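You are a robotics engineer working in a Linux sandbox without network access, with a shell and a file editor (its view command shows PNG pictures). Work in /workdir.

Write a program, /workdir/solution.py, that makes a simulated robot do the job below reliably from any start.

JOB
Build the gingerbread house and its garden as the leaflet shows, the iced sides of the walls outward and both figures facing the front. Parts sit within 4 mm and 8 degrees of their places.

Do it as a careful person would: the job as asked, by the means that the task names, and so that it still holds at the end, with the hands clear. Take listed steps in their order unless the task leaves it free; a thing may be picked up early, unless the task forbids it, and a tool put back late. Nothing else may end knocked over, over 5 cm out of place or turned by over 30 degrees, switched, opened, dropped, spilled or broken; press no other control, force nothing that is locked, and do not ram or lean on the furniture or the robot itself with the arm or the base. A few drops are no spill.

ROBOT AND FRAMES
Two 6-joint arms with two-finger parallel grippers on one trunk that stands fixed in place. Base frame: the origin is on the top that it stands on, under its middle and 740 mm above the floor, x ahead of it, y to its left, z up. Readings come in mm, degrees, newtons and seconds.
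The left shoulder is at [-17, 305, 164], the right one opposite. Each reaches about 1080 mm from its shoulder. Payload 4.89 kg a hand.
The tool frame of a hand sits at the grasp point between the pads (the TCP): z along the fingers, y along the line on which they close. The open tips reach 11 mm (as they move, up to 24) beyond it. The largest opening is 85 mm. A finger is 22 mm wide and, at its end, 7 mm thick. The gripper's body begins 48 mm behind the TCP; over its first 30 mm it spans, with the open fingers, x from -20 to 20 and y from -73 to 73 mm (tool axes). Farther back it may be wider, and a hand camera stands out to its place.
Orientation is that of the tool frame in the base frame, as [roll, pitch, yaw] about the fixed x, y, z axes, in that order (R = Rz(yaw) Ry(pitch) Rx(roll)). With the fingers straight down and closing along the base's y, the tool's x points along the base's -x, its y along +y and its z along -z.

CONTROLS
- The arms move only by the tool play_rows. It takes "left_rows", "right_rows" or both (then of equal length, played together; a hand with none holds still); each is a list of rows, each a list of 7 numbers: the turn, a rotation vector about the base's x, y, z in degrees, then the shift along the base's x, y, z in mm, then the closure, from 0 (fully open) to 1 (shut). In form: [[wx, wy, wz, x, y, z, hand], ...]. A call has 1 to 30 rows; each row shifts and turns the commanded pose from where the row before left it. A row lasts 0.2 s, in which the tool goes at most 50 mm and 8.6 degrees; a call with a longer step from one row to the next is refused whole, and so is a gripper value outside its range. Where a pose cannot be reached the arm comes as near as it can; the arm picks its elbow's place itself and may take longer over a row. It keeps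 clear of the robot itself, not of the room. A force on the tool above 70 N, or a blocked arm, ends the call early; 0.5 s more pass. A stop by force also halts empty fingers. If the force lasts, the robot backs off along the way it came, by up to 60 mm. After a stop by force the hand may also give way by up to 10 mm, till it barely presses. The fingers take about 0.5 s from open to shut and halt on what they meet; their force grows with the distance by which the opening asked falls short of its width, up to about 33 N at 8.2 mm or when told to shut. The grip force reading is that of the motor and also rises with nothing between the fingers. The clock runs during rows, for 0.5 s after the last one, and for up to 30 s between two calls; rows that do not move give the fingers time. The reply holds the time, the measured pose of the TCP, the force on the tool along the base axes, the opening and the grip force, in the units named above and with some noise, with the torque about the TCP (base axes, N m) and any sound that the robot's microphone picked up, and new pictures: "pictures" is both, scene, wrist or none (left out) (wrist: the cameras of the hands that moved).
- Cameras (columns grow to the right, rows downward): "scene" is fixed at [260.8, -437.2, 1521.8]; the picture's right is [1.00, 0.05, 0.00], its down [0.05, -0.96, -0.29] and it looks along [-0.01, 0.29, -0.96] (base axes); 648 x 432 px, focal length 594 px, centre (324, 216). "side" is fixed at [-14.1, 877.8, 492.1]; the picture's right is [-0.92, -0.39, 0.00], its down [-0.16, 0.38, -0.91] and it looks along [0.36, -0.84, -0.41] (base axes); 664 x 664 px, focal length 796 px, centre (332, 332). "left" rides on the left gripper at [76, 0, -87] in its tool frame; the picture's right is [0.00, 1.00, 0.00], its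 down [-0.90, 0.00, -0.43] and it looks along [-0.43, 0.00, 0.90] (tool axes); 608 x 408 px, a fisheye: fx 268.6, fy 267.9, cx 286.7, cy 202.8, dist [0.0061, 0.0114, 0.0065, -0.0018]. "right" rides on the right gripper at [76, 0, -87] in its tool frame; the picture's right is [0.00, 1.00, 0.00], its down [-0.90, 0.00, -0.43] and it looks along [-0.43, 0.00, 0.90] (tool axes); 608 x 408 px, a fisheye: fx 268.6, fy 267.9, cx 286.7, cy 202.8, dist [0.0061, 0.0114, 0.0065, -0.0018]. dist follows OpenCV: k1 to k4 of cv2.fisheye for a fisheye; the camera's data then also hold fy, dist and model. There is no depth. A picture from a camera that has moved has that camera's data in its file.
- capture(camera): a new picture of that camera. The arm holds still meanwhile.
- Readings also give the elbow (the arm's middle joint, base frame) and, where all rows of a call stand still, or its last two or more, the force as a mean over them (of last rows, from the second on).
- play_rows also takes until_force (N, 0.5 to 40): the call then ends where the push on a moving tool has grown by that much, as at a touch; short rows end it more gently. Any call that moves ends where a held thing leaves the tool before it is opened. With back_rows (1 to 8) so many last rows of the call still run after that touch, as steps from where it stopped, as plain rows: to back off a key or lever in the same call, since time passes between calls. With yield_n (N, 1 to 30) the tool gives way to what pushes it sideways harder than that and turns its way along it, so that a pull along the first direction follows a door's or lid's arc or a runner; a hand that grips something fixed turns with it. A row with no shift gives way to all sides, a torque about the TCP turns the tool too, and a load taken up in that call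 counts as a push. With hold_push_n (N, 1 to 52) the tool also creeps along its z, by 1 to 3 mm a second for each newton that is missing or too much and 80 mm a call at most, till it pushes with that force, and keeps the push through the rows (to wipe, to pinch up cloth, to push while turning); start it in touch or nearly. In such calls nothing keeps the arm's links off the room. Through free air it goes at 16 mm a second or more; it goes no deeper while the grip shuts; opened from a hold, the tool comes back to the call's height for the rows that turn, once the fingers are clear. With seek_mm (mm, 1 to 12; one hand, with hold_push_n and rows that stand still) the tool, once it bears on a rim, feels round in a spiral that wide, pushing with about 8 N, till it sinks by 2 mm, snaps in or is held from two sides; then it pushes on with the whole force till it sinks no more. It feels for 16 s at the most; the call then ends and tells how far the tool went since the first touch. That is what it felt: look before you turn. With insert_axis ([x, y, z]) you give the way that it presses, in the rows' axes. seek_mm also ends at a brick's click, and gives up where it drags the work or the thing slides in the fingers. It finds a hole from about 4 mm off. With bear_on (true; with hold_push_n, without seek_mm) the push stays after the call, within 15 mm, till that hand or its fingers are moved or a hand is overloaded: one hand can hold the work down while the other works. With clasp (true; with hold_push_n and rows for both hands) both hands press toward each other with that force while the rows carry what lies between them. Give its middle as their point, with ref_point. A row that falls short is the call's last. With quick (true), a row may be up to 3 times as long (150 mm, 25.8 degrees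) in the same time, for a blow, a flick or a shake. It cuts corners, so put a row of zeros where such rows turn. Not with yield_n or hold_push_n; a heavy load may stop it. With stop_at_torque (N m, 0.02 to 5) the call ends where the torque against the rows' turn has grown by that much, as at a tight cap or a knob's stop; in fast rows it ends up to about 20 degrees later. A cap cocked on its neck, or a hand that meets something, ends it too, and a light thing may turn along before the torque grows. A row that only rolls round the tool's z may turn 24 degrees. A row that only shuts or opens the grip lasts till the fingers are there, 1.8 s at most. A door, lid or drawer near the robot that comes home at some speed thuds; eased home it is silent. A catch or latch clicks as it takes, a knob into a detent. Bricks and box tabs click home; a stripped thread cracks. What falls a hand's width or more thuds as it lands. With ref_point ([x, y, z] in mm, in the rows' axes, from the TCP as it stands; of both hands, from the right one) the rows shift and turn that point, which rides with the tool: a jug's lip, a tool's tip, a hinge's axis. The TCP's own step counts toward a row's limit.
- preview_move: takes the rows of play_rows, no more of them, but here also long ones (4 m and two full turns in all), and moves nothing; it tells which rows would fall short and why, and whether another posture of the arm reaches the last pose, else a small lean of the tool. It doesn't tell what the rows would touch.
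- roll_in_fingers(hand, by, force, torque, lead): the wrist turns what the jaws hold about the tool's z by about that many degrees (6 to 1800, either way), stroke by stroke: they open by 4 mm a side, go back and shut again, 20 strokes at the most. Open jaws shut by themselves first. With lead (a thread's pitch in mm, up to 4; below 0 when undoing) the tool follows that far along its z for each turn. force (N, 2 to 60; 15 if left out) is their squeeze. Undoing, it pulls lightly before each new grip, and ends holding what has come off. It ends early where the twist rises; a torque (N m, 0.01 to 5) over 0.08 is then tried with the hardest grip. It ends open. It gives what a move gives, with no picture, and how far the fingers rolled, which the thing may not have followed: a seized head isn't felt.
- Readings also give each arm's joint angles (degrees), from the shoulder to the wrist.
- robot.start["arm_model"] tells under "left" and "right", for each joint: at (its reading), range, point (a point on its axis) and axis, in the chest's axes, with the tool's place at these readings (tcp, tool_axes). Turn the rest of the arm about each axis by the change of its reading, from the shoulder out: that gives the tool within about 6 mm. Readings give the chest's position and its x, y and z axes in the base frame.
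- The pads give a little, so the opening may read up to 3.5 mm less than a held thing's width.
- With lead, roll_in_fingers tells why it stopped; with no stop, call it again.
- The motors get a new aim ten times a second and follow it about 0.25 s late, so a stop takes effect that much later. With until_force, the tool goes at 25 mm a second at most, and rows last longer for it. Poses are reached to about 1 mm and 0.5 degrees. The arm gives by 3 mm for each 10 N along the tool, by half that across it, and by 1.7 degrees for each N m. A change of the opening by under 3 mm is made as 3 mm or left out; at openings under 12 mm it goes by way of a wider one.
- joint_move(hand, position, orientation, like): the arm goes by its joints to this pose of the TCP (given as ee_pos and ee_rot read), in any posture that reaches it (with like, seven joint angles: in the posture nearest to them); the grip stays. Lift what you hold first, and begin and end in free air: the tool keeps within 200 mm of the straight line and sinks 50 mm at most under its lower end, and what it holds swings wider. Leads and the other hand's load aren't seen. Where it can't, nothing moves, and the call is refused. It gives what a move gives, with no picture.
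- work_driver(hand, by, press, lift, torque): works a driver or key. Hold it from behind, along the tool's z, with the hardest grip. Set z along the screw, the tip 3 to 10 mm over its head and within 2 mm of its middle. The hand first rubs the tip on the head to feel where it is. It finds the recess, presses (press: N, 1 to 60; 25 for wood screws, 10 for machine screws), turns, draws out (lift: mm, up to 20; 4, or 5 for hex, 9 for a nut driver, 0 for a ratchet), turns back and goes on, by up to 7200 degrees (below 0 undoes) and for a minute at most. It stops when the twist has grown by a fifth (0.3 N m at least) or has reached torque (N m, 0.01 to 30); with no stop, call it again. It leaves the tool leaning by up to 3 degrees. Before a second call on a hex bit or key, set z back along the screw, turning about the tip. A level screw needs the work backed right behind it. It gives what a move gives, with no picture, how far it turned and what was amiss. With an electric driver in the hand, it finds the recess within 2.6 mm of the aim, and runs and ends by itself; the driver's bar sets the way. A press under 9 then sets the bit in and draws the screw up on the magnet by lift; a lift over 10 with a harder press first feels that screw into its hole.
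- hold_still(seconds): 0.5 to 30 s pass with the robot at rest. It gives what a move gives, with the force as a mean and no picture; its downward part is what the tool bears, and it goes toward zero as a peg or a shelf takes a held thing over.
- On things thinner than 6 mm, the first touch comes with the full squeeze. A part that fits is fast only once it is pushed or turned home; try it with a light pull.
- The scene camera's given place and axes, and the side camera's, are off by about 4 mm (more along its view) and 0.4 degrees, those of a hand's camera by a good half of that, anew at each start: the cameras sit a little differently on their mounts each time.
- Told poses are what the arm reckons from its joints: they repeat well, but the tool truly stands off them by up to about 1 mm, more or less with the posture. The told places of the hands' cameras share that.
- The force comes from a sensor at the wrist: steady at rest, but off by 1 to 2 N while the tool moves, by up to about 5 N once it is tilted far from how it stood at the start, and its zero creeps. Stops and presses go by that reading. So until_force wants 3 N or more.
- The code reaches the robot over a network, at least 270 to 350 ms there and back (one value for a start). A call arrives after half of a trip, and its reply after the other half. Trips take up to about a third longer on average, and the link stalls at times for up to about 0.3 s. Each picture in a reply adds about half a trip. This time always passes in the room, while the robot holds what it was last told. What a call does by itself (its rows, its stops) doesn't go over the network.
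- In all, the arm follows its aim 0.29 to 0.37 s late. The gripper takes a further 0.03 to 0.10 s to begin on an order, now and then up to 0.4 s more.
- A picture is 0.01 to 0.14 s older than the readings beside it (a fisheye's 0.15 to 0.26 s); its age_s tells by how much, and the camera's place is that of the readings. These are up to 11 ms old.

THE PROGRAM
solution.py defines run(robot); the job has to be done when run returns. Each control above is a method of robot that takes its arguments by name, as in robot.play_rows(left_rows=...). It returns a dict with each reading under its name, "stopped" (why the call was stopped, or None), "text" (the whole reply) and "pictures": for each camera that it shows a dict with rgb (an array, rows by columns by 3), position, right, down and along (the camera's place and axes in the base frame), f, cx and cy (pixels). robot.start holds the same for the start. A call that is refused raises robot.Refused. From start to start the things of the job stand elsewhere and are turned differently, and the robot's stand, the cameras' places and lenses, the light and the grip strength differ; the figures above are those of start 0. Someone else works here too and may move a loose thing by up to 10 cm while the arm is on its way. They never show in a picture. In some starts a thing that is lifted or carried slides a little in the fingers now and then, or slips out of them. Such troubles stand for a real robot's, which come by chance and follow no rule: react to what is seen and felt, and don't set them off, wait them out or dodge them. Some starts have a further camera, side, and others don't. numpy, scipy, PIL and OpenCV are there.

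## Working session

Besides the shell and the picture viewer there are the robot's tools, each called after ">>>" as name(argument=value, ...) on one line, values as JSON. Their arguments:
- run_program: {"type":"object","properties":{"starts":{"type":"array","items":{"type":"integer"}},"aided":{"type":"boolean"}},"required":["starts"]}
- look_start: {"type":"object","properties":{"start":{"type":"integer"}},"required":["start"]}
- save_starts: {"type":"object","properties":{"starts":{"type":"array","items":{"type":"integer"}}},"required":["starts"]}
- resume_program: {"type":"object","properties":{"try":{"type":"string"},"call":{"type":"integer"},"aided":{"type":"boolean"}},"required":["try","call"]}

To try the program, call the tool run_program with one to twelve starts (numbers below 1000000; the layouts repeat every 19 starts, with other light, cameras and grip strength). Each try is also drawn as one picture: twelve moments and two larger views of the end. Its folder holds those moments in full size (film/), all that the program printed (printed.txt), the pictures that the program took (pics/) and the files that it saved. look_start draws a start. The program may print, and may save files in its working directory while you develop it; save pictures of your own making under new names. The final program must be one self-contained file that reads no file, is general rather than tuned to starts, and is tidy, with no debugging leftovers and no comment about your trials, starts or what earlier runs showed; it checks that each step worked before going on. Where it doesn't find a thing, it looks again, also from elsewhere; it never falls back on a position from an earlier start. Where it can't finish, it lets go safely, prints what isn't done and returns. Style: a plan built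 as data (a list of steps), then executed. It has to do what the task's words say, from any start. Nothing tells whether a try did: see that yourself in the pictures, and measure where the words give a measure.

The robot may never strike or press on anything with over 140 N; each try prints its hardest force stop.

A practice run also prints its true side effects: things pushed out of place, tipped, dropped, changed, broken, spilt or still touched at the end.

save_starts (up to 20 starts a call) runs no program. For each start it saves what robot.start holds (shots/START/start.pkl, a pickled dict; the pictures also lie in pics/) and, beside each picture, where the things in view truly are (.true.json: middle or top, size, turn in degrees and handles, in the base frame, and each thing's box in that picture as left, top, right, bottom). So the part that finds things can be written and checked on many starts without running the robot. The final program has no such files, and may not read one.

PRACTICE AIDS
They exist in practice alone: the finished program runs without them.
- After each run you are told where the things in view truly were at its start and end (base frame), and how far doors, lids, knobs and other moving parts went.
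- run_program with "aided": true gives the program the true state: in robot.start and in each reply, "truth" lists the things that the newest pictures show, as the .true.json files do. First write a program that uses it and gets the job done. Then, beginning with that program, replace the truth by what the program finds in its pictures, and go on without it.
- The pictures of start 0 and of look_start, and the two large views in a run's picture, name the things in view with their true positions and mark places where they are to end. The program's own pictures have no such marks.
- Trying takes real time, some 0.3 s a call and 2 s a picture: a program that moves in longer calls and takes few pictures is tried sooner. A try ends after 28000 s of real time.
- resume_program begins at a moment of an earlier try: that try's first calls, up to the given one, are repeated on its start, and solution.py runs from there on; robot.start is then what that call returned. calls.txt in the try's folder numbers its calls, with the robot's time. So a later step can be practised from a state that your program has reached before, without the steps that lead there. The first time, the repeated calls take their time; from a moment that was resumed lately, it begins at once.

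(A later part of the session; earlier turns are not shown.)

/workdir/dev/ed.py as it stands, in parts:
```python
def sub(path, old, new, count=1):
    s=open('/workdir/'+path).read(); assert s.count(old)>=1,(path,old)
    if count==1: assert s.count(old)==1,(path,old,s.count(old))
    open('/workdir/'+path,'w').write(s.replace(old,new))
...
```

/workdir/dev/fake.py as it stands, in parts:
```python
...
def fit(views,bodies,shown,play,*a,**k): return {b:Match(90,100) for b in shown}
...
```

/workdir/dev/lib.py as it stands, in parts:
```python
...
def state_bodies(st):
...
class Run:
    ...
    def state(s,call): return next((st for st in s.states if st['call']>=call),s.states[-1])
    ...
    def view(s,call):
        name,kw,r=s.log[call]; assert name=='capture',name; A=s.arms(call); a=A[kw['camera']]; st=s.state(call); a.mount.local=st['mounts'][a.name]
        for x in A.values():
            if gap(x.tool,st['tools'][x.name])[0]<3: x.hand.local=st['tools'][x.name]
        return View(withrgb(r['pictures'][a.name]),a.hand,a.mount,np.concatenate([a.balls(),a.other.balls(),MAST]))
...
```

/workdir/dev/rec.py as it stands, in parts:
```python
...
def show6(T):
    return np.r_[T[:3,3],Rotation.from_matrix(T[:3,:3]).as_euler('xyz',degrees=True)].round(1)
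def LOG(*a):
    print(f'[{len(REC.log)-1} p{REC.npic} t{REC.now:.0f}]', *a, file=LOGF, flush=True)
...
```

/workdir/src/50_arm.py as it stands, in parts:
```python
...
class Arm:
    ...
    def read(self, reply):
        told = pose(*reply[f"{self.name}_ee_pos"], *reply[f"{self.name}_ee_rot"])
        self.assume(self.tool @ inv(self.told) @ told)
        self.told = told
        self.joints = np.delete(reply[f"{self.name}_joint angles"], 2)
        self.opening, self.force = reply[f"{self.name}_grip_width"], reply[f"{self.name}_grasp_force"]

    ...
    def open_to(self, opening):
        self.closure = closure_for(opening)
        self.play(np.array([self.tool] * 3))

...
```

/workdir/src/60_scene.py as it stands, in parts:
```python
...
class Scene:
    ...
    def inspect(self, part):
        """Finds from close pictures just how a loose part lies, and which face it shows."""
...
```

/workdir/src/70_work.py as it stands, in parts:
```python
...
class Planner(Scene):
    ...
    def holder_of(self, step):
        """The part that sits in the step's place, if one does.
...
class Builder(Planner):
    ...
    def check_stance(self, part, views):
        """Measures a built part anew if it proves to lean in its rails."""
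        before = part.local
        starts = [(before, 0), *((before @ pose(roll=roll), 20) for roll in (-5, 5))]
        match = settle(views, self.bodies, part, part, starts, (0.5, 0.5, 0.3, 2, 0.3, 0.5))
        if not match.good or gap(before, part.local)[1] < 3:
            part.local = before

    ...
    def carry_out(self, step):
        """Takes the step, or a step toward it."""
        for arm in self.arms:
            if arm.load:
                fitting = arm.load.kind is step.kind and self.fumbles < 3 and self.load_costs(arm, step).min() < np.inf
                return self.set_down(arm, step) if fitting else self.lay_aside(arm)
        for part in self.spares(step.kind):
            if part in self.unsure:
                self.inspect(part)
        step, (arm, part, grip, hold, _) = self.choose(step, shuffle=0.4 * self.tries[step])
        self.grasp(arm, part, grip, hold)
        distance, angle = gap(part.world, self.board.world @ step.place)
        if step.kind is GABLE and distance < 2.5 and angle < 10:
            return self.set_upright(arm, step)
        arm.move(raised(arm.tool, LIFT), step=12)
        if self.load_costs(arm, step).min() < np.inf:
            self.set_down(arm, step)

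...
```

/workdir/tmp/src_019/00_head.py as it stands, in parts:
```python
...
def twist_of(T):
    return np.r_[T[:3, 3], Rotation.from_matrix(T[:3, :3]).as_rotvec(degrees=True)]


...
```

```bash
cd /workdir; export OMP_NUM_THREADS=1; cat > dev/drop.py <<'E'


_follow = Arm.follow; DROPS = {}
def _drop_follow(self, joints):
    if 'rng' not in DROPS:
        DROPS['rng'] = rng = np.random.default_rng(int(abs(np.sum(REC.start['pictures']['scene']['rgb'].astype(int)))))
        names = ['wall', 'pointed tree half', 'gingerbread man', 'fence', 'snowman', 'forked tree half', 'gable', 'candy stick', 'roof panel']
        DROPS['names'] = list(rng.choice(names, 3, replace=False, p=np.array([3, 3, 3, 3, 1, 1.5, 1.5, 1, 1]) / 18)); LOG('will drop', DROPS['names'])
        DROPS['skip'] = {n: int(rng.integers(2)) * (n not in ('gingerbread man', 'snowman', 'candy stick')) for n in DROPS['names']}; DROPS['seen'] = []
    if self.load and self.load.name in DROPS['names'] and self.load not in DROPS['seen'] and len(joints) > 10:
        DROPS['seen'].append(self.load); n = self.load.name; DROPS['skip'][n] -= 1
        if DROPS['skip'][n] < 0:
            DROPS['names'].remove(n); k = int(len(joints) * DROPS['rng'].uniform(0.05, 0.9)) + 2
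            _follow(self, joints[:k]); LOG('DROP', n, show6(self.load.world)); self.open_to(self.opening + 5)
    _follow(self, joints)
Arm.follow = _drop_follow
E
tail -12 dev/rec.py; cat dev/build.sh; (python3 dev/fake.py 4 12 > tmp/o1 2>&1 & python3 dev/fake.py 15 18 > tmp/o2 2>&1; wait); cat tmp/o1 tmp/o2 | cut -c1-400; cat > tmp/q.py <<'E'
exec(open('/workdir/dev/lib.py').read())
R=Run('019_start42')
for calls in ((94,95),(114,115),(124,125)):
    V=[R.view(c) for c in calls]; B=state_bodies(R.state(calls[1])); bd=next(b for b in B if b.name=='board'); G=[b for b in B if b.name=='gable']
    class S: bodies=B
    M=fit(V,B,[bd,*G],{v.hand:HAND_SLOP for v in V})
    for g in G:
        b=g.local; Builder.check_stance(S,g,V); print(calls,round(M[g].share,2),twist_of(inv(b)@g.local).round(1))
E
python3 tmp/q.py
```

```text
Setback.__init__ = _si
_run = run
def run(robot):
    global REC, LOGF
    LOGF = open('log.txt', 'w'); REC = Recorder(robot); t = time.time()
    try:
        _run(REC)
    except Exception:
        print(traceback.format_exc()[-700:]); LOG(traceback.format_exc())
    finally:
        pickle.dump(REC.log, open('rec.pkl', 'wb')); pickle.dump(REC.states, open('states.pkl', 'wb'))
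        LOG('wall %.0f cpu %.0f' % (time.time() - t, time.process_time()), {k: (v[0], round(v[1])) for k, v in REC.wall.items()})
#!/bin/bash
# usage: build.sh [extra files...]   (no args: the final program)
cd /workdir; cat src/*.py "$@" > solution.py; python3 -m py_compile solution.py && wc -l solution.py
The house and its garden are built.
4 sim 939s cpu 64 gabl:R0>0 gabl:L0>0 wall:L0>0 wall:L0>0 roof:R0>40 roof/1:L12>30 cand:R0>0 fork:R0>0 fork:L0>0 poin:R0>0 poin:L0>0 ging:L12>12 snow:R12>12 (NOVIEW) oran/1:R30>59 purp/1:R40>41[1031,309] fenc:R0>0 fenc/2:L36>36* fenc:L12>12
The house and its garden are built.
12 sim 927s cpu 46 gabl:L0>0 gabl:R0>0 wall:L0>0 wall:R0>0 roof:L0>40 roof:R0>40 cand:R0>0 fork:L0>0 fork:R0>0 poin:L0>0 poin:R0>0 ging:L12>12 snow:R12>12 oran/2:L26>64 purp/1:R40>44 fenc:L12>12 fenc:R0>0
The house and its garden are built.
15 sim 966s cpu 46 gabl:L0>0 gabl:R0>0 wall:L0>0 wall:R0>0 roof:R0>40 roof:R0>40 cand:R0>0 fork:L0>0 fork:R0>0 poin:L0>0 poin:R0>0 ging:L12>12 snow:R12>12 oran/1:L60>23 purp/1:R30>55 fenc:L0>0 fenc/2:L24>24
The house and its garden are built.
18 sim 917s cpu 58 gabl:L0>0 gabl:R0>0 wall:L0>0 wall:R0>0 roof:R0>40 roof:R0>40 cand:R0>0 fork:L0>0 fork:R0>0 poin:L0>0 poin:R0>0 ging:L12>12 snow:R12>12 oran/1:L50>36 purp/1:L20 (NOVIEW) (NOVIEW)>67 fenc:L0>0 fenc:R12>12
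(94, 95) 0.88 [0. 0. 0. 0. 0. 0.]
(94, 95) 0.76 [0. 0. 0. 0. 0. 0.]
(114, 115) 0.72 [0. 0. 0. 0. 0. 0.]
(114, 115) 0.68 [0. 0. 0. 0. 0. 0.]
(124, 125) 0.75 [0. 0. 0. 0. 0. 0.]
(124, 125) 0.09 [-0.1 -0.5  0.2  5.3 -0.  -0.6]
```

```bash
cd /workdir; echo 'del PLAN[4:]' > tmp/x.py; dev/build.sh dev/rec.py tmp/x.py
```

```text
2238 solution.py
```

>>> resume_program(try="019_start42", call=125)

```text
start 42: the program ran to its end; ended at 809 s after 148 calls; force stops 0; side effects: none; picture: runs/023_start42/film.png
truly, at the start (base frame, mm): iced house board middle [271.0, 123.0, 13.0], turned -175.0 degrees; gingerbread gable middle [346.0, 388.0, 60.0], turned -88.0 degrees; gingerbread gable middle [347.0, -93.0, 60.0], turned -90.0 degrees; gingerbread wall middle [301.0, 365.0, 36.0], turned -88.0 degrees; gingerbread wall middle [301.0, -71.0, 36.0], turned -90.0 degrees; forked tree half middle [298.0, 449.0, 38.0], turned -88.0 degrees; forked tree half middle [301.0, -155.0, 38.0], turned -90.0 degrees; pointed tree half middle [342.0, 500.0, 46.0], turned -88.0 degrees; pointed tree half middle [347.0, -205.0, 46.0], turned -90.0 degrees; gingerbread man middle [296.0, 510.0, 40.0], turned -88.0 degrees; snowman biscuit middle [301.0, -217.0, 41.0], turned -90.0 degrees; biscuit fence middle [192.0, 491.0, 26.0], turned -88.0 degrees; biscuit fence middle [197.0, -201.0, 26.0], turned -90.0 degrees; gingerbread roof panel middle [245.0, 331.0, 20.0], turned 94.0 degrees; lollipop middle [257.0, 546.0, 18.0], turned -21.0 degrees; gingerbread roof panel middle [193.0, -89.0, 20.0], turned -90.0 degrees
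truly, at the end (base frame, mm): iced house board middle [218.0, 106.0, 13.0], turned -177.0 degrees; gingerbread gable middle [217.0, 118.0, 64.0], turned -177.0 degrees; gingerbread gable middle [222.0, 21.0, 64.0], turned 3.0 degrees; gingerbread wall middle [173.0, 67.0, 40.0], turned -87.0 degrees; gingerbread wall middle [266.0, 71.0, 40.0], turned 93.0 degrees; forked tree half middle [298.0, 449.0, 38.0], turned -88.0 degrees; forked tree half middle [301.0, -155.0, 38.0], turned -90.0 degrees; pointed tree half middle [342.0, 500.0, 46.0], turned -88.0 degrees; pointed tree half middle [347.0, -205.0, 46.0], turned -90.0 degrees; gingerbread man middle [296.0, 510.0, 40.0], turned -88.0 degrees; snowman biscuit middle [301.0, -217.0, 41.0], turned -90.0 degrees; biscuit fence middle [192.0, 491.0, 26.0], turned -88.0 degrees; biscuit fence middle [197.0, -201.0, 26.0], turned -90.0 degrees; gingerbread roof panel middle [245.0, 331.0, 20.0], turned 94.0 degrees; lollipop middle [257.0, 546.0, 18.0], turned -21.0 degrees; gingerbread roof panel middle [193.0, -89.0, 20.0], turned -90.0 degrees
left wall: the wall does not go into its place
The house and its garden are built.
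```

```bash
cd /workdir; tail -42 runs/023_start42/log.txt | grep -v -E "^\S+ \S+ \S+ {7,}" | sed -E 's/ cpu.*//' | cut -c1-190
```

```text
[106 p36 t702] STEP right wall 0
[111 p38 t717]    fit 2 board 0.86/2007 [ 0.3  0.8  0.  -0.   0.   0. ]; tray 0.78/377 [-0.4  0.1 -0.   0.  -0.  -0.1]
[111 p38 t717]    held doubt [-0.6  0.2 -0.4 -0.1  0.3 -0.2] w 6.7 3.2 on board [ 29.3  35.4 136.8  -0.3  -0.3 115. ]
[112 p38 t722]    felt [1.7, 0.1, 0.6]
[114 p40 t722]    fit 2 board 0.85/1949 [0. 0. 0. 0. 0. 0.]; tray 0.93/354 [ 0.1  0.2 -0.  -0.  -0.   0. ]; gable 0.85/161 
[114 p40 t722]    held  [-0.1  0.1  0.2 -0.1  0.2 -0.1] w 6.7 3.7 on board [ 28.4  35.8 115.2   0.1  -0.2 115.2]
[115 p40 t728]    felt [1.8, 0.3, 0.9]
[117 p42 t728]    fit 2 board 0.85/1986 [ 0. -0.  0. -0.  0. -0.]; tray 0.92/266 [ 0.2 -0.2 -0.   0.  -0.  -0.1]; gable 0.83/174 
[117 p42 t728]    held  [ 0.2 -0.  -0.5 -0.   0.3 -0. ] w 6.7 3.1 on board [ 27.5  36.7  54.2   0.   -0.6 115.2]
[118 p42 t734]    felt [2.1, 0.1, 0.8]
[120 p44 t734]    fit 2 board 0.85/1953 [-0.1 -0.  -0.   0.   0.   0. ]; tray 0.93/346 [-0.2  0.1  0.  -0.   0.   0. ]; gable 0.82/187 
[120 p44 t734]    held  [-0.2  0.  -0.  -0.  -0.2  0. ] w 6.7 3.1 on board [46.6 35.3 54.1  0.   0.5 89.8]
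[121 p44 t739]    felt [1.9, 0.3, 0.9]
[123 p46 t739]    fit 2 board 0.83/1864 [ 0.2 -0.  -0.  -0.  -0.  -0. ]; tray 0.89/386 [ 0.  -0.4  0.   0.   0.  -0.1]; gable 0.83/202 
[123 p46 t739]    held  [ 0.  -0.1  0.4 -0.   0.1  0.1] w 6.7 3.4 on board [46.6 36.1 26.7 -0.4  0.1 89.7]
[124 p46 t743]    felt [1.1, 0.3, 3.3]
[126 p48 t743]    fit 2 board 0.83/1732 [-0. -0.  0.  0.  0.  0.]; tray 0.82/344 [-0.2 -0.2  0.   0.   0.  -0.2]; gable 0.86/218 
[126 p48 t743]    held  [-0.1 -0.1  1.1 -0.  -0.3  0.1] w 6.7 3.5 on board [46.7 35.8 11.3 -0.1 -0.  90.1]
[130 p50 t749]    fit 2 board 0.85/1935 [-0.1 -0.  -0.  -0.   0.   0. ]; tray 0.90/322 [ 0.   0.2 -0.  -0.  -0.   0.1]; wall 0.78/146 [-0.2 -0.1 -0.6 -0.   0.1 -0. ]; gable 0.84/160 
[130 p50 t749]   placed right wall off by [-0.2 -0.1 -0.6 -0.   0.1 -0. ]
[146 p54 t794] survey lost []
[148 p54 t809] wall 384
```

```bash
cd /workdir; head -82 runs/023_start42/log.txt | grep -v -E "^\S+ \S+ \S+ {7,}| felt " | sed -E 's/ cpu.*//; s/stopped in row ([0-9]+).*got/row \1/; s/fit . board[^;]*;( tray[^;]*;)?/fit/' | cut -c1-150
```

```text
[22 p6 t426]    fit 2 tray 0.75/660 [ 0.5  0.6  0.   0.  -0.  -0.1]; gable 0.04/484 [ 0.5 -0.3 -0.1  0.1  0.3  0.5]
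[26 p8 t446]    fit 2 tray 0.61/618 [ 0.3 -0.6  0.   0.   0.  -0.1]; gable 0.05/500 [ 0.4 -0.3 -0.3  0.1  0.1  0.3]
[31 p10 t470]    fit wall 0.14/348 [ 0.3  0.4  0.8 -0.7 -0.1  1.1]
[31 p10 t470] survey lost []
[45 p16 t524] mounts [array([ 0.  , -0.41, -0.96, -0.15,  0.  ,  0.16]), array([-1.  ,  0.42,  1.81, -0.19, -0.  ,  0.12])] board [ 217.8  105.7   -0.
[45 p16 t524] STEP back gable 0
[51 p18 t550]    fit gable 0.92/145 [-0.  0. -0. -0. -0.  0.]
[51 p18 t550]   inspected gable [222.5  21.3  11.4   5.5  -0.6   3.3] -> [222.3  20.7  11.6   5.3   0.    3.3]
[51 p18 t550]   chose back gable [222.9  21.1  11.9  -0.   -0.    3.3] cost 2.4
[51 p18 t550]   pick left gable [222.3  20.7  11.6   5.3   0.    3.3] grip 0 tilt 5 tool in part [  0.   -0.  101.9 180.    0.   -0. ]
[55 p19 t568]    fit gable 0.91/84 [-0.1  0.2 -0.4  0.3 -0.   0.2]
[57 p20 t572]    fit gable 0.92/182 [-0.3 -0.2 -0.5  0.1  0.1 -0.1]
[60 p20 t580]    grip 6.5 -> 6.7 1.8
[62 p20 t584]    grip 6.45 -> 6.7 2.4
[64 p20 t587]    grip 6.4 -> 6.7 3.2
[68 p21 t593]    fit gable 0.86/96 [-0.6 -0.1 -0.4  0.3 -0.   0.1]
[68 p21 t593]   UPRIGHT [-0.6 -0.1 -0.4  0.3 -0.   0.1]
[68 p21 t593] STEP left wall 0
[72 p23 t605]    fit wall 0.78/295 [ 0.1 -0.2  0.  -0.2  0.  -0. ]
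[72 p23 t605]   inspected wall [265.3  72.5   8.4  -0.8  -0.6 -86.4] -> [266.7  71.6  11.6   0.5  -0.3  93.1]
[72 p23 t605]   chose left wall [266.6  72.2  11.9   0.   -0.   93.2] cost 3.9
[72 p23 t605]   pick left wall [301.3 365.2   8.2  -0.   -0.1 -87.9] grip 0 tilt 0 tool in part [  0.   -0.   59.9 180.    0.   -0. ]
[75 p24 t617]    fit 1 tray 0.84/444 [ 0.6 -0.2 -0.   0.   0.   0.1]; wall 0.88/87 [-0.3 -0.5  0.2 -0.1  0.2 -0.2]
[77 p25 t620]    fit 2 tray 0.82/886 [ 0.2 -0.3 -0.   0.   0.  -0. ]; wall 0.88/199 [-0.  -0.   0.6 -0.1  0.2  0.1]
[80 p25 t628]    grip 6.5 -> 6.7 3.4
[86 p27 t647]    fit tray 0.67/248 [-0.  -1.  -0.  -0.  -0.   0.1]
[86 p27 t647]    held doubt [-0.1  0.5  1.2  0.5  0.7  0. ] w 6.7 3.4 on board [-28.5  35.2 135.4   0.4  -0.5 -64.9]
[89 p29 t652]    fit gable 0.64/173 
[89 p29 t652]    held  [ 0.1 -0.  -0.3  0.1  0.1  0. ] w 6.7 3.7 on board [-27.9  36.3 115.2   0.3  -0.1 -65.5]
[90 p29 t658]    stopped: row 17 [0.0, -0.1, 0.3]
[92 p31 t658]    fit gable 0.61/166 
[92 p31 t658]    held doubt [ 1.  -0.1 -0.4 -0.3 -7.3  0.1] w 6.7 3.5 on board [-30.7  40.   66.7  -0.5   7.  -65.1]
[94 p31 t670]    stopped: row 20 [-0.5, -0.1, 0.4]
[96 p33 t670]    fit gable 0.61/171 
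[96 p33 t670]    held doubt [ 0.6  0.1 -0.7 -0.  -5.8  0.1] w 6.7 3.5 on board [-30.7  39.3  67.4   0.    5.9 -65.1]
[98 p33 t682]    stopped: row 20 [-0.7, -0.1, 0.2]
[100 p35 t682]    fit gable 0.60/166 
[100 p35 t682]    held doubt [ 1.3 -0.1  0.1 -0.1 -5.9  0.2] w 6.7 3.3 on board [-29.9  39.2  66.9  -0.    5.7 -64.9]
[101 p35 t689] SETBACK the wall does not go into its place
[106 p36 t702] survey lost []
[106 p36 t702] STEP right wall 0
[111 p38 t717]    fit tray 0.78/377 [-0.4  0.1 -0.   0.  -0.  -0.1]
[111 p38 t717]    held doubt [-0.6  0.2 -0.4 -0.1  0.3 -0.2] w 6.7 3.2 on board [ 29.3  35.4 136.8  -0.3  -0.3 115. ]
[114 p40 t722]    fit gable 0.85/161 
[114 p40 t722]    held  [-0.1  0.1  0.2 -0.1  0.2 -0.1] w 6.7 3.7 on board [ 28.4  35.8 115.2   0.1  -0.2 115.2]
[117 p42 t728]    fit gable 0.83/174 
[117 p42 t728]    held  [ 0.2 -0.  -0.5 -0.   0.3 -0. ] w 6.7 3.1 on board [ 27.5  36.7  54.2   0.   -0.6 115.2]
[120 p44 t734]    fit gable 0.82/187 
```

```bash
cd /workdir; cat > tmp/e.py <<'E'
exec(open('/workdir/dev/ed.py').read())
W='src/70_work.py'
sub(W,'''                self.inspect(part)
        step, (arm''','''                self.inspect(part)
        if part := self.holder_of(step):
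            return part.put(part.world, self.board)
        step, (arm''')
E
python3 tmp/e.py; dev/build.sh dev/rec.py dev/drop.py
```

```text
2255 solution.py
```

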